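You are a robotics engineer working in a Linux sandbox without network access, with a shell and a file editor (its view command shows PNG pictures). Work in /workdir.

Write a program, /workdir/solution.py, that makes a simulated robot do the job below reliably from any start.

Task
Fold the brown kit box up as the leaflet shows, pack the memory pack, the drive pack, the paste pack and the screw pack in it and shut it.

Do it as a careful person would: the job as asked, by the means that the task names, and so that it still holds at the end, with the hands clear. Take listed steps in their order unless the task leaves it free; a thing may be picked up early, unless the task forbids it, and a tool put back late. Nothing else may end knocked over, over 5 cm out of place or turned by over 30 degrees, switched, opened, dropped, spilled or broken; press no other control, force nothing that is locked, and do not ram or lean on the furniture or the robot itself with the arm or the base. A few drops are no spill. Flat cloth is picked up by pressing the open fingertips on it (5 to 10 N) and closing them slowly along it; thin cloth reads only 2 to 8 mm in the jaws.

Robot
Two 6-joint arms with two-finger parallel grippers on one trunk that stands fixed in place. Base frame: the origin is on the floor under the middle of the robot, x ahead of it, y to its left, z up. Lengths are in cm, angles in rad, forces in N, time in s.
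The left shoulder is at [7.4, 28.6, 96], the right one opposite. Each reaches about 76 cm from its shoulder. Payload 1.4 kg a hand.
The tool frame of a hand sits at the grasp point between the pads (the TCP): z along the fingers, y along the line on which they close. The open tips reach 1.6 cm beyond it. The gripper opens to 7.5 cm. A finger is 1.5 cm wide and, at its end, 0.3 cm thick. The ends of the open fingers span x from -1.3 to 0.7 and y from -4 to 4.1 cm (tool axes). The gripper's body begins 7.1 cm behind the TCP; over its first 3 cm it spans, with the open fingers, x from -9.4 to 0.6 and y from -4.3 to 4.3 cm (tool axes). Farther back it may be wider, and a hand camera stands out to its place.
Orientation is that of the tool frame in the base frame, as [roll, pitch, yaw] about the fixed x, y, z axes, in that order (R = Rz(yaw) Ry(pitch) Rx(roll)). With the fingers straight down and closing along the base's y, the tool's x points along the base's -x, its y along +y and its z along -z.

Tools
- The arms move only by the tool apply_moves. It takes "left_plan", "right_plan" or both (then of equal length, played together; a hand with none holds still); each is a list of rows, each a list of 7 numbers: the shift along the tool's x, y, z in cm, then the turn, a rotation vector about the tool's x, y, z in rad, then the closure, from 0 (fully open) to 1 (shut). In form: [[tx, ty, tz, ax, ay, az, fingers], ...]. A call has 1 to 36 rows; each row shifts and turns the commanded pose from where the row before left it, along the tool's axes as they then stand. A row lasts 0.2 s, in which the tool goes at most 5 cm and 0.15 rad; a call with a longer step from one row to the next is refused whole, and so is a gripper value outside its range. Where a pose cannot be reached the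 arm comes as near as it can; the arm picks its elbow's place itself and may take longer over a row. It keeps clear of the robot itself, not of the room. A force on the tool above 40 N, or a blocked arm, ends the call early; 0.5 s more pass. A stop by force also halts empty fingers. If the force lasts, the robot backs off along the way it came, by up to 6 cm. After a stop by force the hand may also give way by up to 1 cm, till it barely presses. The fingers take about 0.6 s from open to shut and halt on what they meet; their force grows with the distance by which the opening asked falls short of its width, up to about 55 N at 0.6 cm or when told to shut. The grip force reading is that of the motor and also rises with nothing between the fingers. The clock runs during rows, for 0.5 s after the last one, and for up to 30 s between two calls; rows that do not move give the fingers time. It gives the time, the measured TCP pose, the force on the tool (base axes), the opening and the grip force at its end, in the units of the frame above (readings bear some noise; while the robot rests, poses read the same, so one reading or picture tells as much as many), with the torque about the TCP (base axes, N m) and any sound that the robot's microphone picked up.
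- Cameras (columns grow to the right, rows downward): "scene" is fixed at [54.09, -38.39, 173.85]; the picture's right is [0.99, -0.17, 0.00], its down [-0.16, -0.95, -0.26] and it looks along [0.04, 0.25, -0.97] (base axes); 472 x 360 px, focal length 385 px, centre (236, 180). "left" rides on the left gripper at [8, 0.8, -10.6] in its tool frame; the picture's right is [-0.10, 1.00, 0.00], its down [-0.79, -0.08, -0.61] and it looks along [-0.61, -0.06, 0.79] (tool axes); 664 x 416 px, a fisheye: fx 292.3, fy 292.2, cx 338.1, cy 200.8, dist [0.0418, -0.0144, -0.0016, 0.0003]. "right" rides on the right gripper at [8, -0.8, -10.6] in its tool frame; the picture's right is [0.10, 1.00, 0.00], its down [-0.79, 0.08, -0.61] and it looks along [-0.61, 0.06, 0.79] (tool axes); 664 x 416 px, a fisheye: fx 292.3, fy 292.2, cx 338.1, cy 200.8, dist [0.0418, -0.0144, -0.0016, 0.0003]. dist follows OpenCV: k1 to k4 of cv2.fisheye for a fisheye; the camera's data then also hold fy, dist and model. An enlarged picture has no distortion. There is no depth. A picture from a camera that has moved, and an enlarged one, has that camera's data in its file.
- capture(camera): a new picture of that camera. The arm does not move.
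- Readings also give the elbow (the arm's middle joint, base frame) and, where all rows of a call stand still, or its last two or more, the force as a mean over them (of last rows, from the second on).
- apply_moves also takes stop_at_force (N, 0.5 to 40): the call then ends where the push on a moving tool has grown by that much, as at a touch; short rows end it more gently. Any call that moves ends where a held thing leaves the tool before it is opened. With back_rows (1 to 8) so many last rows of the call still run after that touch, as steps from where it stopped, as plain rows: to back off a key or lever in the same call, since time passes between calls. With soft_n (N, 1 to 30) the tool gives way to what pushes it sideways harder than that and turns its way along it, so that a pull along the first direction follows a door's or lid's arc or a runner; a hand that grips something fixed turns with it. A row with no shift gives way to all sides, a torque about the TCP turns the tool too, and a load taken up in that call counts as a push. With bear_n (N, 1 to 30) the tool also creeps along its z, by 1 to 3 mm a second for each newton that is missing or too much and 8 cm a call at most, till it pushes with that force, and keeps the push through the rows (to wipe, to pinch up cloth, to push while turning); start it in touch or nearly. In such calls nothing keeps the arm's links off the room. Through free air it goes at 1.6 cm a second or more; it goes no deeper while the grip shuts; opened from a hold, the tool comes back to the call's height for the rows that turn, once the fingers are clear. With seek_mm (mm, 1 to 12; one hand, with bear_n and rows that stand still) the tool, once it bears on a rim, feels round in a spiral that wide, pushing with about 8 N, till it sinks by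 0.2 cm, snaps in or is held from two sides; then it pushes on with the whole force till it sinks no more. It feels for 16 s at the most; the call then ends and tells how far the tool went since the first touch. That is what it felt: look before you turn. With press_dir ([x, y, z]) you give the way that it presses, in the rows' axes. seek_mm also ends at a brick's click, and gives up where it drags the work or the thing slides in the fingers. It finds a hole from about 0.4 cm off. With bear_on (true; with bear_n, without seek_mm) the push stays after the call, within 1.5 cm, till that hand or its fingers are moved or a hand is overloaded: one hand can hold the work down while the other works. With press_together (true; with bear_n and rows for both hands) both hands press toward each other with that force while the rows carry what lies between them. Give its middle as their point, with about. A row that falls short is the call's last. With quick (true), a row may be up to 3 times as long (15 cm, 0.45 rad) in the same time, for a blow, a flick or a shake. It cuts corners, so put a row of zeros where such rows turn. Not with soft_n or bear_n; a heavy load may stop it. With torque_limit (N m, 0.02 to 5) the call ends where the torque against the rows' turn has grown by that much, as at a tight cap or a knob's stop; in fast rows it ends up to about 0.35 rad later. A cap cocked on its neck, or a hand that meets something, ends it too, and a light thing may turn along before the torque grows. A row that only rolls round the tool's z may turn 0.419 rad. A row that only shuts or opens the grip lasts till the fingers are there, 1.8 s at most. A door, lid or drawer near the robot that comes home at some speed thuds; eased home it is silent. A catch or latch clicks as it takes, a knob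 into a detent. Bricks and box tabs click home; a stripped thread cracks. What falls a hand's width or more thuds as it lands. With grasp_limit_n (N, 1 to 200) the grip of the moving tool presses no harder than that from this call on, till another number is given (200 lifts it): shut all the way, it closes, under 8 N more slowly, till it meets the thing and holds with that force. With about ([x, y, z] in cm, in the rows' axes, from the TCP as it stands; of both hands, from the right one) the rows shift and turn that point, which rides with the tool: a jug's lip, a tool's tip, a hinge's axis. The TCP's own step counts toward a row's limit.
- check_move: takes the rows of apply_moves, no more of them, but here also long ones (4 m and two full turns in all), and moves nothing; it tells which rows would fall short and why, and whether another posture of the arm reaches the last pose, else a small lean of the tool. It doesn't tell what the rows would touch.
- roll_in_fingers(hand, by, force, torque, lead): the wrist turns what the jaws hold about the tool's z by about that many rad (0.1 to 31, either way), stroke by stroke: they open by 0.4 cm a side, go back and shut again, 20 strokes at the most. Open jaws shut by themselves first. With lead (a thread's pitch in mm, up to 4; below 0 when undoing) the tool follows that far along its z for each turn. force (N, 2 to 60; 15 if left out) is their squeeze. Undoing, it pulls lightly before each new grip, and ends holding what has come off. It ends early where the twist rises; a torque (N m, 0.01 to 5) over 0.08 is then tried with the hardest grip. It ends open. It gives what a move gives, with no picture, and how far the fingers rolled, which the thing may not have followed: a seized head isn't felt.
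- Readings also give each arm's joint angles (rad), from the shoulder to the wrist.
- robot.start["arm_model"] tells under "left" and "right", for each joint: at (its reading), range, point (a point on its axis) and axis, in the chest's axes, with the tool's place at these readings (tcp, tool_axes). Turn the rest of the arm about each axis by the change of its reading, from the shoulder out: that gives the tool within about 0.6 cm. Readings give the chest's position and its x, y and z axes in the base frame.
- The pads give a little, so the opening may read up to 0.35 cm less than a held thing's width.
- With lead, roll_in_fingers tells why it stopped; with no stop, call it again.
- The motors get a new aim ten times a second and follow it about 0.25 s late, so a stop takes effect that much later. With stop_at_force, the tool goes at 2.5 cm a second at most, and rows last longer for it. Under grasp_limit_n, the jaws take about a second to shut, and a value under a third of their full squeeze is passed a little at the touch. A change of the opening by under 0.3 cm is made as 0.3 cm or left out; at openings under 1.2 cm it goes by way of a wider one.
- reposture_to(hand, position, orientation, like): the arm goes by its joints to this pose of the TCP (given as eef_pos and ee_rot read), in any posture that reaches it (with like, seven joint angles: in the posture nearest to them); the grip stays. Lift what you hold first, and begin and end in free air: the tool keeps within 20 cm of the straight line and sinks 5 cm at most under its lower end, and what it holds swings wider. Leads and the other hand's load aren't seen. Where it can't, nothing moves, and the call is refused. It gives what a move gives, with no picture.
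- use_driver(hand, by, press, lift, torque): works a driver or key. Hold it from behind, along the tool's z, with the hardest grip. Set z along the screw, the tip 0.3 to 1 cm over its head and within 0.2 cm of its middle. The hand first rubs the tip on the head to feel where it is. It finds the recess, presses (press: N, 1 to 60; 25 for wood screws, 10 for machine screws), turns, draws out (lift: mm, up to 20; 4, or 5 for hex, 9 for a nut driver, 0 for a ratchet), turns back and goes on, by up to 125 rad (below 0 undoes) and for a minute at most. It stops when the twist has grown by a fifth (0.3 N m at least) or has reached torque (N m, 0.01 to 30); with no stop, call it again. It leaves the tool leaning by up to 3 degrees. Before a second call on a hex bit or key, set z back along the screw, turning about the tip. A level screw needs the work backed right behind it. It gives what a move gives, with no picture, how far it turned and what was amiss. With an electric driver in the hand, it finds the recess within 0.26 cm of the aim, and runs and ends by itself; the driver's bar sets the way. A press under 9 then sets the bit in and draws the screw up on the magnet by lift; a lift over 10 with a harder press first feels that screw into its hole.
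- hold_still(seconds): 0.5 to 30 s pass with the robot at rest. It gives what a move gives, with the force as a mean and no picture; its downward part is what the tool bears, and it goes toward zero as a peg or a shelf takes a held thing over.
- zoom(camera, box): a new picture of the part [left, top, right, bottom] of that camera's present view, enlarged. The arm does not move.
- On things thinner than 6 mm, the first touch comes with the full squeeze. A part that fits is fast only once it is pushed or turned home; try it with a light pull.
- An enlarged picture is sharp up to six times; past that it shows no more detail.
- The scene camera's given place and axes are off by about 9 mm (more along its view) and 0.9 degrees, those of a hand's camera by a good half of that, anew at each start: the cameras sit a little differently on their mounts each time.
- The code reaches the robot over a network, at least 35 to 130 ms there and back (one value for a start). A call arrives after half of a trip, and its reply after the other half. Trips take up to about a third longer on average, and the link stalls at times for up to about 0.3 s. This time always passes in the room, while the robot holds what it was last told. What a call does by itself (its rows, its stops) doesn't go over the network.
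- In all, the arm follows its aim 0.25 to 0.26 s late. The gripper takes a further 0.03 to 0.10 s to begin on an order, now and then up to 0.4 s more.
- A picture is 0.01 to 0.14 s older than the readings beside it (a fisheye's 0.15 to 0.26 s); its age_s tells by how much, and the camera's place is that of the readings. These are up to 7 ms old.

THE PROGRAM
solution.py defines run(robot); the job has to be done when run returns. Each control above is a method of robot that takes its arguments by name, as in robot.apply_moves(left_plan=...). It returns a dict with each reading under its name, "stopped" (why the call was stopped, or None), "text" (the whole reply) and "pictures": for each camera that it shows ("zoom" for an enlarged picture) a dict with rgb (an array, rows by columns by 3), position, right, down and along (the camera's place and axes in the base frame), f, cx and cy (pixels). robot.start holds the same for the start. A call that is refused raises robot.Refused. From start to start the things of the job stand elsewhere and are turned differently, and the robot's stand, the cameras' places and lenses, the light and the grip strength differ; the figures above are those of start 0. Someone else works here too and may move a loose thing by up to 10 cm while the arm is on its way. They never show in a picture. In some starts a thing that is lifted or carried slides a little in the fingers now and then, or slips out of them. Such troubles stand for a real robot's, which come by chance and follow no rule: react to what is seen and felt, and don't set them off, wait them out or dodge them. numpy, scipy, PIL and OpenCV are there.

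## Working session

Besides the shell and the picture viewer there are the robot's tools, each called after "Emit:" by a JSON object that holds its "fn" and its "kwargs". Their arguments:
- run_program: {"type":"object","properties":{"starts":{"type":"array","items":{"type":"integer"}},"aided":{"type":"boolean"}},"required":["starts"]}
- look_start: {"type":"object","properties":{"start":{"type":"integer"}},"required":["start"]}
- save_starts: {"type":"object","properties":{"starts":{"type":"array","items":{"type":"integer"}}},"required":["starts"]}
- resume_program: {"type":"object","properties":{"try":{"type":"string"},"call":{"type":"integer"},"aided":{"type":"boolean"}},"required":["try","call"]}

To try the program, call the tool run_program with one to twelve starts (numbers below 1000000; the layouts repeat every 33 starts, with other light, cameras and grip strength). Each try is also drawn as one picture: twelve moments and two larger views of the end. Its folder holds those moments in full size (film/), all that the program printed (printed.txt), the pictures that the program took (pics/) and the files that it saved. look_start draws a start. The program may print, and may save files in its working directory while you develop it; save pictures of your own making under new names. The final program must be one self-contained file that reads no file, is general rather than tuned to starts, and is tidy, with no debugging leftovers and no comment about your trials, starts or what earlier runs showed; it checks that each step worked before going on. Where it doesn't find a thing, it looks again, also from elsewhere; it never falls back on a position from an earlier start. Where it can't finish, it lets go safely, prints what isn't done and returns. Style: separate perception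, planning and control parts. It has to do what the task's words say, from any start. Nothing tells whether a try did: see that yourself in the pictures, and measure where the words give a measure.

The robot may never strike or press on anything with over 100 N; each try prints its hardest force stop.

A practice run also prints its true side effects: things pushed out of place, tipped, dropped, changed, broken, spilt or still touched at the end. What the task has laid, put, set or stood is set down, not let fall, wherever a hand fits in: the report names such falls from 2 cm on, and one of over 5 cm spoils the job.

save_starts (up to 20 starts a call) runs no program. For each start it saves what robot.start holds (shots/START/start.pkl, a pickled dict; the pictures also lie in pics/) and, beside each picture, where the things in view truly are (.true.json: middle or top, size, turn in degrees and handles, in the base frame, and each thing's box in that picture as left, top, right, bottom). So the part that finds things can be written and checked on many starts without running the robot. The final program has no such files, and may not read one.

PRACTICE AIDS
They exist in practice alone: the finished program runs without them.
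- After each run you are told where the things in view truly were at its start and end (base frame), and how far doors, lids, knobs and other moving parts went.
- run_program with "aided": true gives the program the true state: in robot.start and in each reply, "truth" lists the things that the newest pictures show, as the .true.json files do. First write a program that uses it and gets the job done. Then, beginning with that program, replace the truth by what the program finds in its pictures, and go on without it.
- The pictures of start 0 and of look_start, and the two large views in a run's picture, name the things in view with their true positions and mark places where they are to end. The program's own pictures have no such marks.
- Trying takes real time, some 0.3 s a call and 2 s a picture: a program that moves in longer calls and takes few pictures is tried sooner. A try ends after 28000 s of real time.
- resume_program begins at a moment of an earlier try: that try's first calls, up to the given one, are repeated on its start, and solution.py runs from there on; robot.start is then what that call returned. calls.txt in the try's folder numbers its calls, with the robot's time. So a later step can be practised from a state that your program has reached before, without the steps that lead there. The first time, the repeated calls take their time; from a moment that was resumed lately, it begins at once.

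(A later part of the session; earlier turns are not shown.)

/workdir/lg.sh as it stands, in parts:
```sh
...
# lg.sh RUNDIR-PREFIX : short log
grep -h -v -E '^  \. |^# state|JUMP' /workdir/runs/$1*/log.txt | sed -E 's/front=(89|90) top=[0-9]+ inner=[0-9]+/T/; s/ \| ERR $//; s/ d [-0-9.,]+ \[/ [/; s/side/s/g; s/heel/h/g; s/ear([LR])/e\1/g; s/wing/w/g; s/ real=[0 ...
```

```bash
cd /workdir; for s in 36 58 40 35; do echo "== $s"; sed -n '/TASK shut/,$p' runs/070_start$s/log.txt | grep -v '^#' | sed -E 's/front=(89|90) top=[0-9]+ inner=[0-9]+//; s/ (earL|earR)=[0-9]+//g; s/^  \. //; s/side/s/g; s/heel/h/g; s/wing/w/g' | cut -c1-190 | head -22; done
```

```text
== 36
TASK shut the lid left cost 2.4 z 0.2,0.0,-1.0 hold 8.3,-5.9,-12.0 t=2031 real=2227
check1035 36/101 d -0.1,-0.2,-0.8
hold m -0.1,-0.2,-0.6 f -3.0,-0.1,-11.2 [38.9,10.6,-42] back=31 lid=23 flap=70 hL=93 wL=96 hR=90 wR=86
near m 0.0,0.0,-0.1 f 0.0,0.0,0.3 [38.9,10.6,-42] back=30 lid=23 flap=70 hL=93 wL=96 hR=90 wR=86
~ m -0.2,-0.2,-0.3 f 0.0,-0.6,1.7 [38.9,10.6,-42] back=30 lid=24 flap=70 hL=93 wL=96 hR=90 wR=86
~ m 0.1,-0.3,0.3 f 0.1,0.1,-1.0 [38.9,10.6,-42] back=44 lid=36 flap=70 hL=93 wL=96 hR=90 wR=86
~ m 0.2,0.1,0.1 f -0.1,-0.3,-1.0 [38.9,10.6,-42] back=57 lid=47 flap=70 hL=93 wL=96 hR=90 wR=86
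~ m -0.3,0.7,0.5 f 1.3,-3.6,-6.6 [38.4,10.4,-39] back=62 lid=59 flap=70 hL=93 wL=96 hR=90 wR=86
~ m -0.2,2.5,2.0 f 2.6,-6.2,-13.4 [38.2,10.3,-38] back=62 lid=59 flap=70 hL=93 wL=96 hR=90 wR=82
~ m 0.1,3.6,2.6 f 2.7,-8.1,-15.1 [38.2,10.3,-38] back=63 lid=59 flap=70 hL=93 wL=96 hR=90 wR=81
~ m 0.2,3.1,1.3 f 1.3,-8.1,-11.3 [38.0,10.3,-37] back=65 lid=58 flap=70 hL=93 wL=96 hR=90 wR=81
~ m 0.2,3.1,1.4 f 0.7,-8.0,-10.5 [38.0,10.2,-37] back=64 lid=58 flap=70 hL=93 wL=96 hR=90 wR=80
~ m 0.0,3.0,1.7 f 0.4,-7.5,-8.8 [37.7,10.1,-35] back=65 lid=58 flap=70 hL=93 wL=96 hR=90 wR=80
~ m -0.0,3.0,2.0 f -0.3,-7.0,-8.9 [37.5,10.1,-34] back=66 lid=57 flap=70 hL=93 wL=96 hR=90 wR=79
~ m -0.1,3.4,2.8 f 0.1,-7.1,-11.0 [37.5,10.0,-34] back=65 lid=57 flap=70 hL=93 wL=96 hR=90 wR=79
~ m -0.0,3.4,3.3 f 0.3,-3.9,-14.6 [37.5,10.0,-34] back=67 lid=57 flap=67 hL=93 wL=96 hR=90 wR=78
  !! 2063.7 1053 stopped in row 2 (left hand): the held thing left the tool; ']
~ m 0.0,3.7,2.4 f 0.2,-4.7,-9.0 [37.0,9.5,-34] back=65 lid=57 flap=56 hL=93 wL=96 hR=90 wR=78
over m 0.0,3.7,2.4 f 0.2,-4.7,-9.0 [37.0,9.5,-34] back=65 lid=57 flap=56 hL=93 wL=96 hR=90 wR=78
  JUMP 1057 apply_moves ['left_plan'] [37.0, 9.5, 74.1] -34.0 -> [35.6, 8.8, 74.1] -25.0
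away m -1.1,1.8,0.8 f 1.4,-3.2,-2.3 [35.6,8.8,-25] back=79 lid=37 flap=56 hL=93 wL=96 hR=90 wR=78
  NOT THROUGH m -1.0,1.7,0.7 f 1.3,-3.1,-2.0 [35.5,8.4,-25] back=77 lid=41 flap=55 hL=93 wL=96 hR=90 wR=78
== 58
TASK shut the lid left cost 2.5 z 0.2,0.0,-1.0 hold 8.3,-5.8,-12.0 t=1548 real=1790
check813 47/116 d 0.1,-0.2,-0.2
hold m -0.2,-0.2,-0.5 f -2.8,-0.5,-10.4 [38.8,3.5,-43] back=31 lid=20 flap=63 hL=90 wL=95 hR=87 wR=86
near m 0.1,-0.0,0.1 f -0.2,-0.0,-0.3 [38.8,3.5,-43] back=30 lid=20 flap=63 hL=90 wL=95 hR=87 wR=86
~ m 0.2,-0.1,-0.0 f 0.0,-0.3,0.4 [38.8,3.5,-43] back=30 lid=20 flap=63 hL=90 wL=95 hR=87 wR=86
~ m -0.1,-0.1,0.0 f -0.3,-0.4,0.3 [38.8,3.5,-43] back=44 lid=32 flap=63 hL=90 wL=95 hR=87 wR=86
~ m 0.0,0.2,-0.0 f -0.3,-0.8,0.3 [38.7,3.5,-43] back=59 lid=41 flap=63 hL=90 wL=95 hR=88 wR=86
~ m -0.0,0.5,0.4 f 0.2,-2.9,-3.5 [38.7,3.5,-42] back=69 lid=54 flap=63 hL=90 wL=95 hR=89 wR=85
~ m -0.1,1.8,1.8 f 1.6,-4.9,-10.1 [38.1,3.3,-39] back=70 lid=54 flap=63 hL=90 wL=95 hR=89 wR=83
~ m -0.1,2.4,2.3 f 2.2,-6.4,-15.0 [38.1,3.3,-39] back=72 lid=54 flap=63 hL=90 wL=95 hR=89 wR=77
~ m 0.0,1.9,0.7 f 1.0,-6.0,-9.2 [37.5,3.1,-35] back=74 lid=53 flap=68 hL=90 wL=95 hR=89 wR=76
  !! 1578.5 828 stopped in row 2 (left hand): the held thing left the tool; ']
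~ m 0.0,1.3,0.4 f 0.4,-4.9,-8.0 [37.4,3.0,-35] back=79 lid=50 flap=60 hL=90 wL=95 hR=89 wR=76
  !! 1583.4 832 stopped in row 2 (left hand): the held thing left the tool; ']
~ m 0.1,0.9,0.6 f 0.2,-3.2,-8.4 [37.1,2.7,-34] back=81 lid=49 flap=61 hL=90 wL=95 hR=89 wR=76
  !! 1588.2 836 stopped in row 2 (left hand): the held thing left the tool; ']
~ m -0.0,1.0,0.4 f -0.1,-2.3,-7.1 [37.1,2.7,-35] back=85 lid=46 flap=66 hL=90 wL=95 hR=89 wR=76
  !! 1593.8 840 stopped in row 1 (left hand): the held thing left the tool; ']
~ m 0.2,2.4,1.9 f -0.3,-0.4,1.0 [37.0,2.5,-36] back=84 lid=41 flap=72 hL=90 wL=95 hR=89 wR=76
~ m 0.0,2.1,1.7 f -0.5,-3.0,-10.5 [37.0,2.5,-36] back=77 lid=50 flap=67 hL=90 wL=95 hR=89 wR=76
~ m -0.1,3.4,2.2 f -0.6,-3.3,-11.9 [37.1,2.5,-36] back=70 lid=54 flap=67 hL=90 wL=95 hR=89 wR=76
over m -0.1,3.4,2.2 f -0.6,-3.3,-11.9 [37.1,2.5,-36] back=70 lid=54 flap=67 hL=90 wL=95 hR=89 wR=76
== 40
TASK shut the lid left cost 2.4 z 0.2,0.0,-1.0 hold 8.3,-5.8,-12.0 t=1398 real=1605
check792 49/131 d -0.1,-0.1,-0.1
hold m -0.3,-0.1,-0.5 f -2.6,-0.3,-10.6 [40.9,3.2,-42] back=29 lid=17 flap=64 hL=89 wL=89 hR=87 wR=90
near m 0.0,-0.1,-0.1 f -0.2,-0.1,0.4 [40.9,3.2,-42] back=29 lid=17 flap=64 hL=89 wL=89 hR=87 wR=90
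~ m 0.1,-0.3,-0.1 f -0.3,-0.4,0.5 [40.9,3.2,-42] back=29 lid=18 flap=64 hL=89 wL=89 hR=87 wR=90
~ m -0.2,-0.1,0.1 f -0.1,-0.3,-0.3 [40.9,3.2,-42] back=45 lid=28 flap=64 hL=89 wL=89 hR=87 wR=90
~ m -0.1,0.1,0.1 f 0.4,-0.5,-1.0 [40.9,3.2,-42] back=61 lid=38 flap=64 hL=89 wL=89 hR=88 wR=90
~ m 0.1,0.4,0.2 f 0.2,-0.8,-1.0 [40.9,3.2,-42] back=76 lid=47 flap=64 hL=89 wL=89 hR=88 wR=90
~ m 0.1,-0.1,-0.0 f 0.3,-0.6,-1.6 [40.9,3.2,-42] back=91 lid=48 flap=64 hL=89 wL=89 hR=88 wR=90
~ m 0.1,-0.1,0.0 f 0.0,-0.4,-1.9 [40.9,3.2,-42] back=91 lid=58 flap=64 hL=89 wL=89 hR=88 wR=90
~ m -0.0,-0.0,0.1 f 0.2,0.7,-1.9 [40.8,3.2,-42] back=89 lid=57 flap=77 hL=89 wL=89 hR=88 wR=90
~ m -0.0,0.2,-0.0 f 0.1,1.5,-2.1 [40.8,3.2,-42] back=88 lid=60 flap=90 hL=89 wL=89 hR=88 wR=90
~ m -0.1,0.4,0.1 f 0.1,1.2,-2.6 [40.8,3.2,-42] back=83 lid=65 flap=99 hL=89 wL=89 hR=88 wR=90
~ m -0.2,0.3,0.1 f 0.3,2.2,-2.0 [40.8,3.2,-42] back=83 lid=67 flap=106 hL=89 wL=89 hR=88 wR=90
~ m -0.1,0.0,-0.0 f 0.4,1.9,-3.6 [40.8,3.2,-42] back=85 lid=72 flap=110 hL=89 wL=89 hR=88 wR=90
  !! 1429.0 810 stopped in row 1 (left hand): the held thing left the tool; ']
~ m -0.1,0.1,0.2 f -0.2,-0.9,2.7 [41.0,3.3,-43] back=85 lid=74 flap=114 hL=89 wL=89 hR=88 wR=90
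~ m 0.1,0.7,0.1 f -0.0,-0.2,-3.1 [41.6,3.6,-47] back=88 lid=77 flap=110 hL=89 wL=89 hR=88 wR=90
over m 0.1,0.7,0.1 f -0.0,-0.2,-3.1 [41.6,3.6,-47] back=88 lid=77 flap=110 hL=89 wL=89 hR=88 wR=90
  JUMP 817 apply_moves ['left_plan'] [41.6, 3.6, 74.1] -47.0 -> [40.6, 2.7, 74.1] -43.0
~ m 0.1,0.2,0.1 f 0.3,-0.9,-2.6 [40.6,2.7,-43] back=85 lid=80 flap=93 hL=89 wL=89 hR=88 wR=90
~ m -0.0,0.2,-0.1 f -0.1,-1.2,-2.0 [40.3,2.5,-42] back=86 lid=82 flap=93 hL=89 wL=89 hR=88 wR=90
== 35
TASK shut the lid left cost 2.6 z 0.2,0.0,-1.0 hold 8.3,-5.9,-12.0 t=1640 real=1783
check898 43/123 d 0.0,-0.0,-0.2
hold m -0.4,-0.5,-1.0 f -2.5,-1.1,-10.2 [39.9,14.5,-42] back=29 lid=14 flap=66 hL=88 wL=96 hR=87 wR=91
near m 0.0,-0.0,-0.0 f 0.2,0.1,-0.2 [39.9,14.5,-42] back=29 lid=14 flap=66 hL=88 wL=96 hR=87 wR=91
~ m -0.1,-0.2,-0.1 f 0.2,-0.2,0.5 [39.9,14.5,-42] back=29 lid=15 flap=66 hL=88 wL=96 hR=87 wR=91
~ m 0.0,-0.2,0.1 f 0.1,-0.0,-0.3 [39.9,14.5,-42] back=46 lid=26 flap=66 hL=88 wL=96 hR=87 wR=91
~ m -0.0,0.0,-0.0 f 0.1,-0.4,0.1 [39.7,14.4,-41] back=61 lid=36 flap=66 hL=88 wL=96 hR=87 wR=91
~ m 0.1,0.3,0.3 f 0.5,-0.6,-2.1 [39.7,14.4,-41] back=75 lid=48 flap=66 hL=88 wL=96 hR=87 wR=91
~ m 0.1,0.1,-0.2 f 0.1,-1.0,-0.8 [39.7,14.4,-41] back=89 lid=50 flap=66 hL=88 wL=96 hR=87 wR=91
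~ m 0.1,0.0,0.0 f 0.3,-0.7,-1.5 [39.7,14.4,-41] back=90 lid=58 flap=66 hL=88 wL=96 hR=87 wR=91
~ m -0.0,-0.0,-0.2 f 0.1,0.5,-0.2 [39.6,14.4,-40] back=90 lid=57 flap=82 hL=88 wL=96 hR=87 wR=91
~ m -0.0,0.2,0.0 f 0.5,1.1,-1.0 [39.6,14.4,-41] back=88 lid=60 flap=92 hL=88 wL=96 hR=87 wR=91
~ m -0.1,0.4,0.0 f 0.4,0.6,-0.6 [39.6,14.4,-41] back=83 lid=65 flap=98 hL=88 wL=96 hR=87 wR=91
~ m -0.0,0.2,0.2 f 0.6,1.8,-1.5 [39.6,14.4,-41] back=83 lid=66 flap=106 hL=88 wL=96 hR=87 wR=91
~ m -0.1,-0.0,0.1 f 1.0,1.9,-2.6 [39.6,14.4,-41] back=85 lid=72 flap=108 hL=88 wL=96 hR=87 wR=91
~ m -0.1,0.4,0.1 f 0.8,1.7,-1.7 [39.9,14.7,-43] back=85 lid=74 flap=113 hL=88 wL=96 hR=87 wR=91
~ m 0.1,0.5,0.4 f 0.7,0.0,-3.7 [40.3,14.8,-45] back=88 lid=75 flap=106 hL=88 wL=96 hR=87 wR=91
over m 0.1,0.5,0.4 f 0.7,0.0,-3.7 [40.3,14.8,-45] back=88 lid=75 flap=106 hL=88 wL=96 hR=87 wR=91
~ m -0.0,0.3,-0.1 f 0.3,-1.5,-0.6 [39.5,14.3,-42] back=87 lid=81 flap=93 hL=88 wL=96 hR=87 wR=91
~ m -0.0,-0.0,-0.1 f 0.3,-1.1,-1.9 [39.4,14.2,-41] back=86 lid=83 flap=93 hL=88 wL=96 hR=87 wR=91
~ m -0.0,-0.0,-0.3 f -0.2,-1.4,-0.4 [39.4,14.2,-41] back=87 lid=89 flap=90 hL=88 wL=96 hR=87 wR=91
in m -0.0,-0.0,-0.3 f -0.2,-1.4,-0.4 [39.4,14.2,-41] back=87 lid=89 flap=90 hL=88 wL=96 hR=87 wR=91
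```

```bash
cd /workdir; cat x/spy.py | head -150; cat x/t1.py x/t2.py x/ed.py
```

```text
import pickle,time
np.set_printoptions(precision=2,suppress=True,linewidth=170)
TRUE_NAME={'front':'front wall','top':'wall top','inner':'inner wall','back':'back wall','lid':'lid','flap':'lid flap','sideL':'left side','sideR':'right side','earL':'left front ear','earR':'right front ear','heelL':'left back ear','heelR':'right back ear','wingL':'left lid wing','wingR':'right lid wing'}
class Spy:
    def __init__(s,robot):
        s.r=robot; s.start=robot.start; s.Refused=robot.Refused; s.truth={}; s.t=0; s.n=0; s.focus=(); s.take(robot.start)
    def take(s,r):
        s.t=r.get('t',s.t); s.last=r
        for t in r.get('truth',[]) or []: s.truth[t['name'].replace('brown kit box ','')]=t
    def __getattr__(s,name):
        def call(**kw):
            try: r=getattr(s.r,name)(**kw)
            except s.Refused as e: log('  . REFUSED',name,str(e)[:100]); raise
            old=s.truth.get('brown kit box'); s.take(r); s.n+=1; new=s.truth.get('brown kit box')
            if old and (norm(np.subtract(old['centre'],new['centre'])[:2])>1 or abs(old['yaw']-new['yaw'])>4): log('  JUMP',s.n,name,[k for k in kw][:2],old['centre'],old['yaw'],'->',new['centre'],new['yaw'])
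            if name in('apply_moves','reposture_to','hold_still'):
                odd=[l for l in r['text'].split('\n') if l and not l.startswith(('t:','left_','right_','chest','left joints','right joints','stops so far'))]
                if odd: log('  !!',s.t,s.n,str(odd)[2:150].replace('the commanded pose is now the measured one','').replace('out of reach, approached as far as the arm can','OOR'))
                if 'other arm' in r['text']:
                    with open('armarm.txt','a') as f: print(repr((s.n,r['left_joint angles'],r['right_joint angles'],r['left_grip_width'],r['right_grip_width'],odd)),file=f)
            return r
        return call
    def box(s):
        b=s.truth['brown kit box']; return pose([*b['centre'][:2],74],rz(np.radians(b['yaw'])))
    def angles(s):
        a={n:s.truth[TRUE_NAME[n]]['now'] if TRUE_NAME[n] in s.truth else 0. for n in HINGES}
        seen=[t['name'][14:] for t in s.last.get('truth',[]) or []]
        if 'lid' in seen and 'back wall' not in seen and not s.truth['brown kit box']['tilt']:
            p=spot(inv(s.box()),s.truth['lid']['pivot']); a['back']=np.degrees(np.arctan2(p[2]-.14,p[1]-6.16))
        return a
    def say(s,*names):
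        b=s.truth['brown kit box']
        return f"[{b['centre'][0]},{b['centre'][1]},{b['yaw']:.0f}"+(f" TILT{b['tilt']}" if b['tilt'] else '')+'] '+' '.join(f"{k}={v:.0f}" for k,v in s.angles().items() if abs(v)>1.5 and (not names or k in names))
def scene_at(spy,p,half):
    if not hasattr(scene_at,'c'): scene_at.c=spy.start.get('pictures',{}).get('scene') or spy.capture(camera='scene')['pictures']['scene']
    c=scene_at.c; d=np.asarray(p)-c['position'];z=d@c['along'];u=c['cx']+c['f']*(d@c['right'])/z;v=c['cy']+c['f']*(d@c['down'])/z;h=half*c['f']/z
    return spy.zoom(camera='scene',box=[float(x) for x in(max(0,u-h*1.3),max(0,v-h),min(472,u+h*1.3),min(360,v+h))])
CAL={0: {'left': [0.007, -0.0118, 0.0042, 0.0602, -0.0042, -0.015, 1.7726, 0.3076, -0.4436, -0.207, 0.0277, -0.025, -0.0017, 0.0004, 0.0021], 'right': [-0.0158, -0.0143, 0.007, 0.005, -0.0115, 0.0174, -0.0397, 0.2711, -0.1185, -0.4584, 0.2258, -0.3472, 0.0007, 0.0008, 0.0041]}, 9: {'left': [0.0002, -0.0171, 0.0109, -0.0198, 0.0222, -0.0137, 0.0078, -0.3492, 0.0386, 0.1447, 0.4, 0.1203, -0.0097, -0.0019, -0.0013], 'right': [0.0079, -0.0133, 0.0028, 0.0323, 0.0258, 0.0589, 1.1338, -0.2319, -0.2032, -0.1028, -0.0909, -0.7378, 0.0009, -0.009, -0.0026]}, 20: {'left': [0.0115, -0.0235, 0.0162, 0.057, 0.0467, 0.0521, 1.9381, -0.6013, -0.4282, -0.087, 0.1868, -0.0783, -0.0006, 0.003, 0.0005], 'right': [0.0055, -0.0124, -0.0031, 0.0374, 0.0492, 0.0161, 0.4564, 0.3793, -0.314, -0.8678, 0.1001, 0.8943, -0.0002, -0.0016, 0.0035]}}
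SPY=[None]
def log(*a):
    with open('log.txt','a') as f: print(*a,file=f)
QUIET=["down","home",'hold','near','away','under','rests','touch','load','through','~','over','in','prise','grip','open','roll','drag']
fs=lambda v:','.join('%.1f'%x for x in v)
def xya(T): return np.r_[T[:2,3],np.degrees(heading(T))]
def trace(name,arm):
    s=SPY[0]; B=s.job.room.box[:3,:3].T
    log(('  . ' if name in QUIET else '  ')+f'{name} m {fs(B@arm.miss)} f {fs(B@arm.felt())}',s.say(*getattr(s,'focus',())) if s.truth else '')
def pack_views(views): return [({**v.lens,'rgb':cv2.imencode('.png',v.lens['rgb'])[1]},v.arm and v.arm.side,v.pose,v.arm and pivot(v)) for v in views]
def true_sighting():
    s=SPY[0]; return Sighting(s.gauge@s.box(),s.angles())
def trace_look(views,guesses,found,score):
    s=SPY[0]; t=None
    if s.truth:
        t=true_sighting(); d=xya(inv(t.box)@found.box)
        log(f' look{s.n} {score:.2f} d {fs(d)}',s.say(),'| ERR',' '.join(f'{k}{found.angles[k]-t.angles[k]:+.0f}' for k in HINGES if abs(found.angles[k]-t.angles[k])>3))
    else: log(f' look{s.n} {score:.2f} [{fs(xya(found.box))}]',' '.join(f'{k}={v:.0f}' for k,v in found.angles.items() if abs(v)>2))
    pickle.dump((pack_views(views),[tuple(g) for g in guesses],tuple(found),t and tuple(t)),open(f'look_{s.n:04}.pkl','wb'))
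def trace_check(views,known,found,score,count):
    s=SPY[0]; log(f'  . check{s.n} {score:.0f}/{count:.0f} d {fs(xya(inv(known.box)@found.box))}')
    pickle.dump((pack_views(views),[tuple(known)],tuple(found),s.truth and tuple(true_sighting())),open(f'check_{s.n:04}.pkl','wb'))
def trace_move(target,goal,hands):
    room=SPY[0].job.room
    log('move',fs(xya(target)),'via',fs(xya(goal)),'pinch' if 'grip' in list(hands.values())[0] else 'press',{k[0]:spot(inv(room.box)@v['drag'][0].pose,v['drag'][0].at)[:2].round().tolist() for k,v in hands.items()})
def trace_task(task,p):
    s=SPY[0]; room=s.job.room; s.focus=tuple(task.result)
    if not p: return log('TASK',task.title,'NO PLAN')
    h=p.hold and p.hold[-1]
    log('TASK',task.title,p.side,f'cost {p.cost:.1f} z',fs(room.box[:3,:3].T@list(p.parts.values())[0][0].pose[:3,2]),h and 'hold '+fs([*spot(inv(room.box)@h.pose,h.at)[:2],h.force[2]]),f't={s.t:.0f} real={time.time()-s.t0:.0f}')
def true_pack(name):
    s=SPY[0]; t=s.truth.get(name+' pack'); return t and s.gauge@pose(t['centre'],rz(rad(t['yaw'])))
def pdiff(A,B):
    if A is None or B is None: return '-'
    D=inv(B)@A; return fs([*D[:3,3],np.degrees(wrap(2*heading(D))/2)])
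def trace_packs(views):
    s=SPY[0]; r=s.job.room; t=s.truth.get('goods tray')
    log(f' tray{s.n}',fs(xya(r.tray)),t and (t['centre'],t['yaw']),' | '.join(k[0]+' '+pdiff(T,true_pack(k)) for k,T in r.packs.items()))
    pickle.dump((pack_views(views),r.tray,r.packs),open(f'tray_{s.n:04}.pkl','wb'))
def trace_pack(tag,name,T,guess=None):
    s=SPY[0]; t=true_pack(name); log(f'  {tag}{s.n}',name,'seen-true',pdiff(T,t),'true-guess',pdiff(t,guess),'seen-guess',pdiff(T,guess),'tilt',t is not None and s.truth[name+' pack']['tilt'])
def trace_tray(target,hands):
    r=SPY[0].job.room; log('TRAY',fs(xya(r.tray)),'->',fs(xya(target)),{k[0]:(spot(inv(r.tray)@v['drag'][0].pose,v['drag'][0].at)[:2].round().tolist(),fs(v['drag'][0].pose[:3,2])) for k,v in hands.items()})
def trace_carry(name,c):
    s=SPY[0]; log('CARRY',name,c.side,f'{c.cost:.1f}',c.side and (fs(spot(c.grip.pose,c.grip.at)),fs(c.grip.pose[:3,2])),f't={s.t:.0f} real={time.time()-s.t0:.0f}')
def save_state(tag=None):
    s=SPY[0]; j=s.job; tag=tag or s.n
    scene=j.eyes.scene and (j.eyes.scene.lens,j.eyes.scene.pose)
    pickle.dump((s.n,{k:dict(a.__dict__,goal=tuple(a.goal)) for k,a in j.rig.arms.items()},s.truth,s.gauge,j.room.__dict__,scene,j.tries,(j.rig.heard,j.tray_home,dict(j.tried))),open(f'state_{tag}.pkl','wb')); log('# state',tag,'call',s.n)
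def begin(robot,run=None,tag=None,assist=True):
    spy=Spy(robot); SPY[0]=spy; spy.t0=time.time(); spy.gauge=np.eye(4); job=spy.job=Job(spy)
    if run:
        spy.n,A,truth,spy.gauge,room,scene,job.tries,h=pickle.load(open(f'/workdir/runs/{run}/state_{tag}.pkl','rb'))
        job.rig.heard,job.tray_home=h[:2]; job.tried.update(h[2] if h[2:] else {})
        for k,d in A.items(): job.rig[k].__dict__.update(d,goal=Way(*d['goal']))
        spy.truth=truth; spy.take(spy.start); job.room.__dict__.update(room); job.eyes.scene=View(scene[0]); job.eyes.scene.pose=scene[1]
    survey,follow,attempt=job.eyes.survey,job.eyes.follow_box,job.attempt
    def survey2():
        views=survey()
        if spy.truth: spy.gauge=job.room.box@inv(spy.box())
        log('survey',len(views),'views; gauge',fs(xya(spy.gauge)),'box',fs(xya(job.room.box)),list(job.room.packs),f'real={time.time()-spy.t0:.0f}')
        pickle.dump(dict(room=job.room.__dict__,errors={k:job.rig[k].errors for k in SIDES},truth=spy.truth,views=pack_views(views)),open('survey.pkl','wb'))
    def follow2(*g):
        try: follow(*g)
        except Stuck:
            if not(assist and spy.truth): raise
            log('  ASSIST lost'); job.room.maybe=[]
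        if assist and spy.truth:
            t=true_sighting(); r=job.room
            if remoteness(t.box,r.box)>1.5: log('  ASSIST pose'); r.box=t.box
            bad={k:v for k,v in t.angles.items() if abs(v-r.angles[k])>8 and k in loose_folds(r.angles)}
            if bad: log('  ASSIST',list(bad)); r.angles={**r.angles,**bad}
    def attempt2(tasks):
        save_state(); attempt(tasks)
    stow=job.stow
    def stow2(name):
        save_state(); stow(name)
    job.stow=stow2
    job.eyes.survey,job.eyes.follow_box,job.attempt=survey2,follow2,attempt2
    return spy,job
def guarded(f):
    import traceback
    try: f()
    except Exception: log(traceback.format_exc()[-900:]); print('failed')

def trace_trouble():
    import traceback; log('TROUBLE',traceback.format_exc()[-700:])
def run(robot):
    spy,job=begin(robot,assist=False)
    def f():
        job.do(); log('END',f't={spy.t:.0f} real={time.time()-spy.t0:.0f}')
    guarded(f)
def run(robot):
    spy,job=begin(robot,'067_start25',842,assist=False)
    def f():
        job.shut(); job.stand_back(); log('END',f't={spy.t:.0f} real={time.time()-spy.t0:.0f}')
    guarded(f)
def sub(f,a,b,n=1):
    s=open(f).read(); assert s.count(a)>=1,(f,a); assert n==0 or s.count(a)==n,(f,a,s.count(a)); open(f,'w').write(s.replace(a,b))
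def cut(f,a,b,new):
    s=open(f).read(); i=s.index(a); j=s.index(b,i) if b else len(s); open(f,'w').write(s[:i]+new+s[j:])
G,M,P,PL,V,S,MV,PK,T,C,SK,L,J=['/workdir/src/%s.py'%n for n in ('10_geometry','20_models','30_perception','40_planning','42_viewing','45_strokes','47_moving','48_packing','49_tasks','50_control','55_skills','57_looking','60_job')]
```

```bash
cd /workdir; for s in 0 40 58 35 36 43 49 56 62 65; do echo "== $s"; awk '/TASK fold wing/{p=1} /TASK (crease|fold heel|fold flap)/{p=0} p' runs/070_start$s/log.txt | grep -E "TASK|\. over|\. away|look|THROUGH|!!" | sed -E 's/front=(89|90) top=[0-9]+ inner=[0-9]+//; s/ (earL|earR|sideL|sideR|heelL|heelR)=[0-9]+//g; s/^  \. //; s/wing/w/g; s/ real=[0-9]+//; s/\[[^]]*\]//' | cut -c1-120 ; done
```

```text
== 0
TASK fold wL to 166 left cost 1.7 z 0.6,-0.0,-0.8 hold -0.0,16.0,-8.9 t=997
over m 0.1,0.1,0.2 f 1.5,-1.0,-1.2  wL=140
away m -0.2,0.0,0.1 f 1.3,0.1,-1.7  wL=83
 look620 0.20 d -0.2,0.1,-1.4  front=42 top=54 inner=29 lid=19 wL=80 | ERR front+48 top+26 inner+69 sideL+5 sideR+5
 look625 0.23 d -0.1,0.1,-1.0  front=42 top=54 inner=29 lid=19 wL=80 | ERR front+48 top+26 inner+69 sideL+5 sideR+5
 look630 0.24 d -0.1,0.1,-1.1  front=42 top=54 inner=29 lid=19 wL=80 | ERR front+48 top+26 inner+69 sideL+5 sideR+5
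TASK fold wL to 166 left cost 1.2 z 0.0,-0.0,-1.0 hold 7.0,13.5,-8.0 t=1074
over m -0.1,0.1,-0.2 f 2.6,-1.2,-0.4  wL=163
away m -0.3,0.0,-0.3 f 0.4,-0.5,1.7  wL=98
 look657 0.26 d 0.0,0.1,-1.0  front=42 top=54 inner=29 lid=20 wL=92 | ERR front+48 top+26 inner+69 sideL+5 sideR+5
TASK fold wR to 166 right cost 1.9 z -0.7,0.4,-0.6 hold -0.0,19.0,-8.8 t=1127
over m 0.1,-0.2,-0.3 f 0.7,-0.6,0.7  wR=34
away m 0.0,-0.1,-0.2 f 0.3,-0.4,0.1  wR=34
 look697 0.24 d -0.3,0.1,-1.2  front=42 top=54 inner=29 lid=18 wL=92 wR=34 | ERR front+48 top+26 inner+69 sideL+5 sideR+
TASK fold wR to 166 right cost 1.7 z -0.4,0.7,-0.6 hold -3.5,13.5,-9.1 t=1189
over m 0.2,0.1,-0.2 f 0.9,-1.7,1.5  wR=38
away m 0.1,0.1,-0.1 f 0.5,-0.9,0.6  wR=38
 look739 0.23 d -0.1,0.1,-0.5  front=42 top=54 inner=29 lid=19 wL=92 wR=38 | ERR front+48 top+26 inner+69 sideL+5 sideR+
 look744 0.24 d -0.0,0.1,-0.5  front=42 top=54 inner=29 lid=19 wL=92 wR=38 | ERR front+48 top+26 inner+69 sideL+5 sideR+
TASK fold wR to 166 right cost 1.4 z -0.5,0.3,-0.8 hold -3.5,19.0,-8.1 t=1255
over m -0.1,0.1,0.2 f -1.4,-1.9,-0.6  wR=153
away m 0.3,0.1,-0.5 f -0.3,-0.1,0.1  wR=91
 look780 0.25 d 0.0,0.1,-0.6  front=42 top=54 inner=29 lid=19 wL=92 wR=86 | ERR front+48 top+26 inner+69 sideL+5 sideR+5
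 look794 0.30 d -0.2,0.2,-1.1  front=42 top=54 inner=29 lid=19 wL=92 wR=86 | ERR front+48 top+26 inner+69 sideL+5 sideR+
== 40
TASK fold wL to 166 left cost 2.3 z 0.6,-0.4,-0.7 hold 0.0,13.5,-9.5 t=897
over m 0.0,-0.1,0.3 f 4.1,0.5,-1.9  wL=154
away m -0.0,-0.1,-0.1 f 0.5,-0.1,-0.6  wL=92
 look550 0.46 d 0.1,-0.1,0.2   lid=15 wL=89 | ERR 
 look564 0.49 d 0.1,-0.1,0.3   lid=16 wL=89 | ERR 
TASK fold wR to 166 right cost 2.0 z -0.7,0.4,-0.6 hold -0.0,16.0,-8.9 t=982
over m -0.4,0.0,0.2 f -3.0,0.3,-0.9  wR=161
away m 0.3,-0.0,-0.5 f -0.4,-0.1,-0.1  wR=98
 look600 0.50 d -0.0,-0.0,-0.3   lid=16 wL=89 wR=90 | ERR 
 look614 0.49 d 0.0,0.1,0.5   lid=16 wL=89 wR=90 | ERR wR+4
== 58
TASK fold wL to 166 left cost 1.7 z 0.6,0.0,-0.8 hold -0.0,13.5,-9.5 t=1015
over m 0.2,0.0,0.3 f 0.8,0.5,-1.3  wL=147
away m 0.0,0.2,0.1 f 0.2,-0.1,-0.6  wL=88
 look558 0.46 d -0.2,0.0,-0.4   lid=19 wL=84 | ERR 
TASK fold wL to 166 left cost 1.2 z 0.0,0.0,-1.0 hold 7.0,13.5,-8.0 t=1074
over m -0.1,0.2,-0.2 f 2.3,-1.2,-0.5  wL=168
away m -0.2,0.4,-0.0 f 0.5,-0.4,0.3  wL=101
 look586 0.48 d 0.1,0.1,-0.5   lid=20 wL=95 | ERR 
TASK fold wR to 166 right cost 2.0 z -0.7,0.4,-0.6 hold -3.5,16.0,-10.8 t=1126
over m -0.3,0.2,0.3 f -0.3,-1.0,-2.9  wR=150
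away m 0.3,-0.1,-0.4 f -0.3,-0.1,-0.2  wR=91
 look619 0.46 d -0.0,-0.0,-0.4   lid=19 wL=95 wR=86 | ERR 
 look633 0.42 d -0.2,0.0,-0.2   lid=19 wL=95 wR=86 | ERR 
== 35
TASK fold wL to 166 left cost 1.8 z 0.6,0.0,-0.8 hold -3.5,16.0,-8.9 t=953
over m -0.1,-0.1,-0.2 f -0.2,0.1,1.5  wL=3
away m -0.1,-0.0,0.0 f 0.5,-0.1,-0.5  wL=3
 look561 0.40 d 0.1,-0.1,-0.3   lid=15 wL=3 | ERR 
TASK fold wL to 166 left cost 1.8 z 0.7,-0.0,-0.7 hold 0.0,16.0,-8.9 t=1013
over m -0.1,-0.0,0.2 f 0.9,-0.3,-4.7  wL=132
away m -0.2,0.0,0.1 f 1.4,0.1,-1.3  wL=78
 look602 0.26 d 0.1,0.1,0.3   back=-2 lid=15 wL=69 | ERR lid-6 heelL-5 heelR-5
TASK fold lid to 66 left cost 1.3 z 0.6,-0.0,-0.8 hold -0.0,-0.0,-8.0 t=1075
over m 0.2,0.3,0.2 f 0.4,-3.4,-2.2  lid=15
away m -0.2,-0.1,-0.1 f 0.4,-0.1,0.2  lid=15
 look631 0.40 d 0.0,0.1,0.4   lid=15 flap=2 wL=69 | ERR lid+9
TASK fold wL to 166 left cost 1.3 z 0.0,-0.0,-1.0 hold 7.0,13.5,-8.0 t=1118
over m -0.3,0.2,-0.0 f 3.2,-0.9,-0.7  wL=163
away m -0.2,0.1,-0.0 f 0.5,-0.3,0.4  wL=98
 look660 0.43 d 0.1,-0.0,-0.0   lid=19 wL=96 | ERR 
TASK fold wR to 166 right cost 2.3 z -0.4,0.7,-0.6 hold -3.5,19.0,-12.3 t=1173
over m 0.1,-0.1,-0.2 f 0.7,-1.3,1.4  wR=10
away m -0.1,-0.1,0.1 f 0.1,-0.3,0.0  wR=10
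 look698 0.43 d -0.0,0.1,-0.3   lid=18 wL=96 wR=10 | ERR 
TASK fold wR to 166 right cost 2.8 z -0.4,0.7,-0.6 hold -3.5,13.5,-9.1 t=1240
over m -0.4,0.0,0.1 f -1.4,-1.2,-1.5  wR=156
away m 0.1,0.1,-0.2 f 0.0,-0.4,0.7  wR=93
 look729 0.42 d 0.0,0.1,0.4   back=-2 lid=14 wL=96 wR=92 | ERR lid+3
 look743 0.41 d 0.0,0.0,-0.4   back=-2 lid=19 wL=96 wR=91 | ERR 
== 36
TASK fold wL to 166 left cost 1.8 z 0.6,-0.0,-0.8 hold -3.5,16.0,-8.9 t=942
  !! 962.9 532 stopped in row 10 (right hand): the force on the tool passed its limit at 40 N (the readings are from aft
over m -0.3,-0.1,-0.3 f -1.3,0.0,1.8  
away m 0.1,0.2,-0.2 f -1.3,-0.2,1.6  
 look558 0.42 d -0.2,-0.2,-0.4   back=-2 lid=21 | ERR 
TASK fold wL to 166 left cost 1.9 z 0.7,0.0,-0.7 hold 0.0,13.5,-9.5 t=1001
over m 0.3,0.0,0.2 f 0.1,0.6,-4.1  wL=150
away m 0.2,0.1,0.5 f 0.4,0.2,-1.1  wL=90
 look596 0.41 d -0.2,0.0,-0.4   back=-2 lid=21 wL=82 | ERR 
TASK fold wL to 166 left cost 2.0 z 0.3,-0.5,-0.8 hold -0.0,13.5,-8.6 t=1063
over m -0.2,0.0,0.0 f 1.3,-0.9,-1.7  wL=163
away m -0.1,0.1,-0.0 f 0.3,-0.3,-0.1  wL=98
 look628 0.40 d -0.1,-0.1,-0.2   lid=21 wL=96 | ERR 
 look642 0.45 d -0.2,-0.1,-0.7   lid=21 wL=96 | ERR wL+4
TASK fold wR to 166 right cost 2.0 z -0.7,0.4,-0.6 hold -3.5,16.0,-10.8 t=1170
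over m -0.2,0.0,0.3 f -1.3,0.5,-2.9  wR=152
away m 0.4,-0.1,-0.5 f -0.7,0.3,-0.4  wR=92
 look674 0.47 d -0.1,-0.1,-0.2   back=-2 lid=21 wL=96 wR=90 | ERR wR-91
 look688 0.42 d -0.2,-0.1,-0.1   lid=21 wL=96 wR=79 | ERR wL+4
TASK fold wR to 166 right cost 1.5 z -0.6,0.4,-0.7 hold -3.5,13.5,-8.0 t=1260
over m 0.2,0.4,0.1 f -0.9,-1.4,-1.8  wR=155
away m 0.6,0.2,-0.3 f -0.6,-0.3,-0.1  wR=94
 look720 0.49 d -0.2,-0.1,-0.2   back=-2 lid=21 wL=96 wR=92 | ERR wR-5
 look735 0.47 d -0.2,0.2,-0.0   lid=21 wL=96 wR=87 | ERR 
== 43
TASK fold wL to 166 left cost 1.8 z 0.6,-0.0,-0.8 hold -0.0,16.0,-8.9 t=1100
over m -0.2,-0.0,-0.4 f -0.6,0.1,2.3  
away m 0.1,-0.0,-0.0 f -0.4,0.1,0.6  
 look636 0.42 d -0.1,-0.1,-0.1   lid=16 | ERR 
TASK fold wL to 166 left cost 1.8 z 0.6,0.0,-0.8 hold -0.0,16.0,-8.9 t=1164
over m -0.1,0.0,-0.4 f -1.0,-0.6,2.2  
away m -0.1,0.4,0.2 f 0.7,0.0,-0.6  
 look670 0.37 d -0.1,0.1,-0.2   lid=16 | ERR 
TASK fold wL to 166 left cost 2.0 z 0.7,0.0,-0.7 hold 0.0,16.0,-8.9 t=1220
over m -0.7,-0.1,-0.3 f 7.2,0.4,0.5  wL=80
away m -0.6,0.2,-0.5 f 1.5,-0.3,0.1  wL=48
 look704 0.43 d -0.0,-0.1,0.1   lid=16 wL=41 wR=9 | ERR 
TASK fold wL to 166 left cost 1.5 z 0.1,0.2,-1.0 hold 7.0,13.5,-8.0 t=1277
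over m -0.2,0.2,-0.2 f 2.5,-0.9,-2.6  wL=167
away m -0.2,0.2,-0.1 f 0.3,-0.3,0.2  wL=101
 look737 0.42 d -0.0,-0.0,0.1   lid=16 wL=99 wR=9 | ERR 
 look751 0.46 d 0.0,-0.0,0.4   lid=17 wL=99 wR=9 | ERR 
TASK fold wR to 166 right cost 2.0 z -0.4,0.7,-0.6 hold -3.5,19.0,-8.5 t=1363
over m -0.2,-0.1,0.0 f -1.8,-0.6,-2.3  wR=154
away m -0.1,0.1,-0.3 f 1.3,-1.8,1.4  wR=92
 look791 0.42 d 0.0,-0.1,-0.1   lid=16 wL=99 wR=91 | ERR 
 look805 0.44 d 0.0,0.1,0.4   lid=16 wL=99 wR=88 | ERR wL+3
 look819 0.40 d 0.1,0.1,-0.2   lid=16 wL=99 wR=88 | ERR 
== 49
TASK fold wL to 166 left cost 1.9 z 0.6,-0.0,-0.8 hold -0.0,16.0,-8.9 t=912
over m 0.0,0.2,0.2 f 2.9,-1.4,-1.1  wL=147
away m -0.1,-0.1,0.1 f 0.8,0.3,-0.8  wL=88
 look550 0.42 d 0.1,-0.1,0.4   lid=19 wL=84 | ERR 
TASK fold wR to 166 right cost 2.2 z -0.4,0.7,-0.6 hold -3.5,13.5,-12.3 t=956
over m 0.4,0.1,-0.0 f -0.0,0.1,-0.4  wR=6
away m -0.0,0.2,-0.0 f 0.2,-0.2,0.2  wR=6
 look589 0.47 d 0.0,-0.0,0.5   lid=19 wL=84 wR=6 | ERR 
TASK fold wR to 166 right cost 2.7 z -0.4,0.7,-0.6 hold -3.5,19.0,-8.5 t=1019
  !! 1044.2 603 stopped in row 1 (right hand): the arm was blocked (hand on something outside); ']
over m 0.0,0.0,0.0 f 0.1,-0.5,0.7  wR=28
away m 2.8,-0.2,-3.4 f -1.3,-3.5,4.9  wR=60
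  NOT THROUGH m 0.6,-0.8,-2.6 f 1.5,-3.0,4.4  wR=32
 look613 0.46 d -0.0,0.0,0.5   lid=22 wL=84 wR=31 | ERR wR-7
TASK fold wL to 166 left cost 1.5 z 0.0,-0.0,-1.0 hold 7.0,13.5,-8.0 t=1069
over m -0.4,-0.0,-0.2 f 2.8,-0.4,-2.8  wL=163
away m -0.5,0.2,-0.1 f 0.9,-0.2,0.1  wL=98
 look642 0.45 d 0.0,-0.1,0.6   lid=19 wL=97 wR=29 | ERR 
TASK fold wR to 166 right cost 2.0 z -0.6,0.4,-0.7 hold -3.5,19.0,-8.0 t=1118
over m -0.0,-0.1,0.0 f -1.8,-1.1,-1.7  wR=152
away m 0.2,0.2,-0.2 f 0.2,-0.5,0.5  wR=91
 look681 0.48 d 0.2,-0.1,0.1   lid=19 wL=97 wR=90 | ERR 
 look695 0.46 d 0.1,-0.1,0.9   lid=20 wL=97 wR=89 | ERR 
 look709 0.45 d 0.1,0.1,1.0   lid=20 wL=97 wR=89 | ERR wL+3
== 56
TASK fold wL to 166 left cost 1.8 z 0.6,0.0,-0.8 hold -3.5,16.0,-8.9 t=972
over m -0.3,-0.1,-0.2 f -0.9,0.2,0.8  
away m -0.0,0.0,0.1 f 0.4,0.2,-0.2  
 look548 0.45 d -0.0,-0.1,0.1   lid=19 | ERR 
TASK fold wL to 166 left cost 1.9 z 0.7,0.0,-0.7 hold -0.0,13.5,-9.5 t=1026
over m 0.1,0.0,0.3 f 1.6,1.4,-5.0  wL=142
away m 0.1,0.1,0.2 f 0.7,-0.0,-1.3  wL=84
 look584 0.44 d 0.0,0.0,-0.6   lid=19 wL=76 | ERR 
TASK fold wL to 166 left cost 2.4 z 0.6,-0.4,-0.7 hold -0.0,13.5,-8.8 t=1085
over m 0.0,0.1,0.1 f 1.7,0.1,-2.4  wL=165
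away m 0.1,-0.1,0.1 f -0.1,0.2,-0.2  wL=99
 look613 0.41 d -0.0,0.1,-0.1   back=-2 lid=19 wL=94 | ERR 
 look627 0.46 d -0.1,-0.1,0.1   lid=19 wL=94 | ERR 
TASK fold wR to 166 right cost 2.2 z -0.4,0.7,-0.6 hold -3.5,19.0,-12.3 t=1182
over m -1.0,-0.4,0.2 f 0.4,-1.6,-1.2  wR=157
away m 0.0,-0.1,-0.3 f 0.9,-1.7,0.9  wR=94
 look674 0.42 d -0.0,0.0,-0.0   lid=17 wL=94 wR=93 | ERR wR+5
 look688 0.44 d -0.0,-0.0,-0.1   lid=20 wL=94 wR=93 | ERR 
== 62
TASK fold wL to 166 left cost 1.7 z 0.6,0.0,-0.8 hold 0.0,13.5,-9.5 t=1078
over m 0.3,0.0,0.4 f 1.8,1.2,-3.1  wL=150
away m 0.0,0.2,0.2 f 0.8,0.0,-1.4  wL=90
 look618 0.48 d -0.1,-0.0,-0.1   lid=18 wL=86 | ERR 
TASK fold wR to 166 right cost 1.9 z -0.7,0.4,-0.6 hold -0.0,19.0,-8.8 t=1133
over m 0.1,0.3,0.0 f -0.3,-2.2,-3.4  wR=150
away m -0.1,0.2,0.0 f 0.5,-0.4,0.6  wR=90
 look661 0.47 d -0.1,-0.1,-0.4   back=-2 lid=18 wL=86 wR=86 | ERR flap+3
 look675 0.46 d -0.2,0.1,-0.4   lid=19 wL=86 wR=86 | ERR wR+3
== 65
TASK fold wL to 166 left cost 1.8 z 0.6,-0.0,-0.8 hold -0.0,13.5,-9.5 t=892
over m 0.1,0.3,0.3 f 2.0,-1.5,-3.2  wL=154
away m -0.1,0.1,0.1 f 0.9,0.3,-1.2  wL=92
 look527 0.46 d -0.1,-0.0,-0.2   lid=18 wL=90 | ERR top-4
TASK fold wR to 166 right cost 2.0 z -0.7,0.4,-0.6 hold -3.5,16.0,-10.8 t=961
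over m -0.1,0.1,0.3 f -0.9,0.8,-3.8  wR=149
away m 0.4,0.0,-0.4 f -1.2,0.6,-1.3  wR=90
 look560 0.44 d -0.0,0.0,-1.1   back=-2 lid=19 wL=90 wR=84 | ERR top-4
TASK fold wR to 166 right cost 1.4 z -0.3,0.5,-0.8 hold -3.5,19.0,-8.0 t=1013
 look569 0.48 d 0.0,-0.0,-0.7   back=-2 lid=19 wL=90 wR=84 | ERR top-4
TASK fold wR to 166 right cost 1.5 z -0.6,0.4,-0.7 hold -3.5,19.0,-8.0 t=1034
over m 0.2,-0.1,-0.0 f -1.7,-0.4,-0.7  wR=155
away m 0.4,0.2,-0.4 f 0.2,-1.0,1.3  wR=94
 look599 0.49 d 0.0,-0.1,-0.3   lid=19 wL=90 wR=91 | ERR top-4
 look613 0.44 d 0.0,0.0,-0.7   lid=19 wL=90 wR=91 | ERR top-4 wR+3
```

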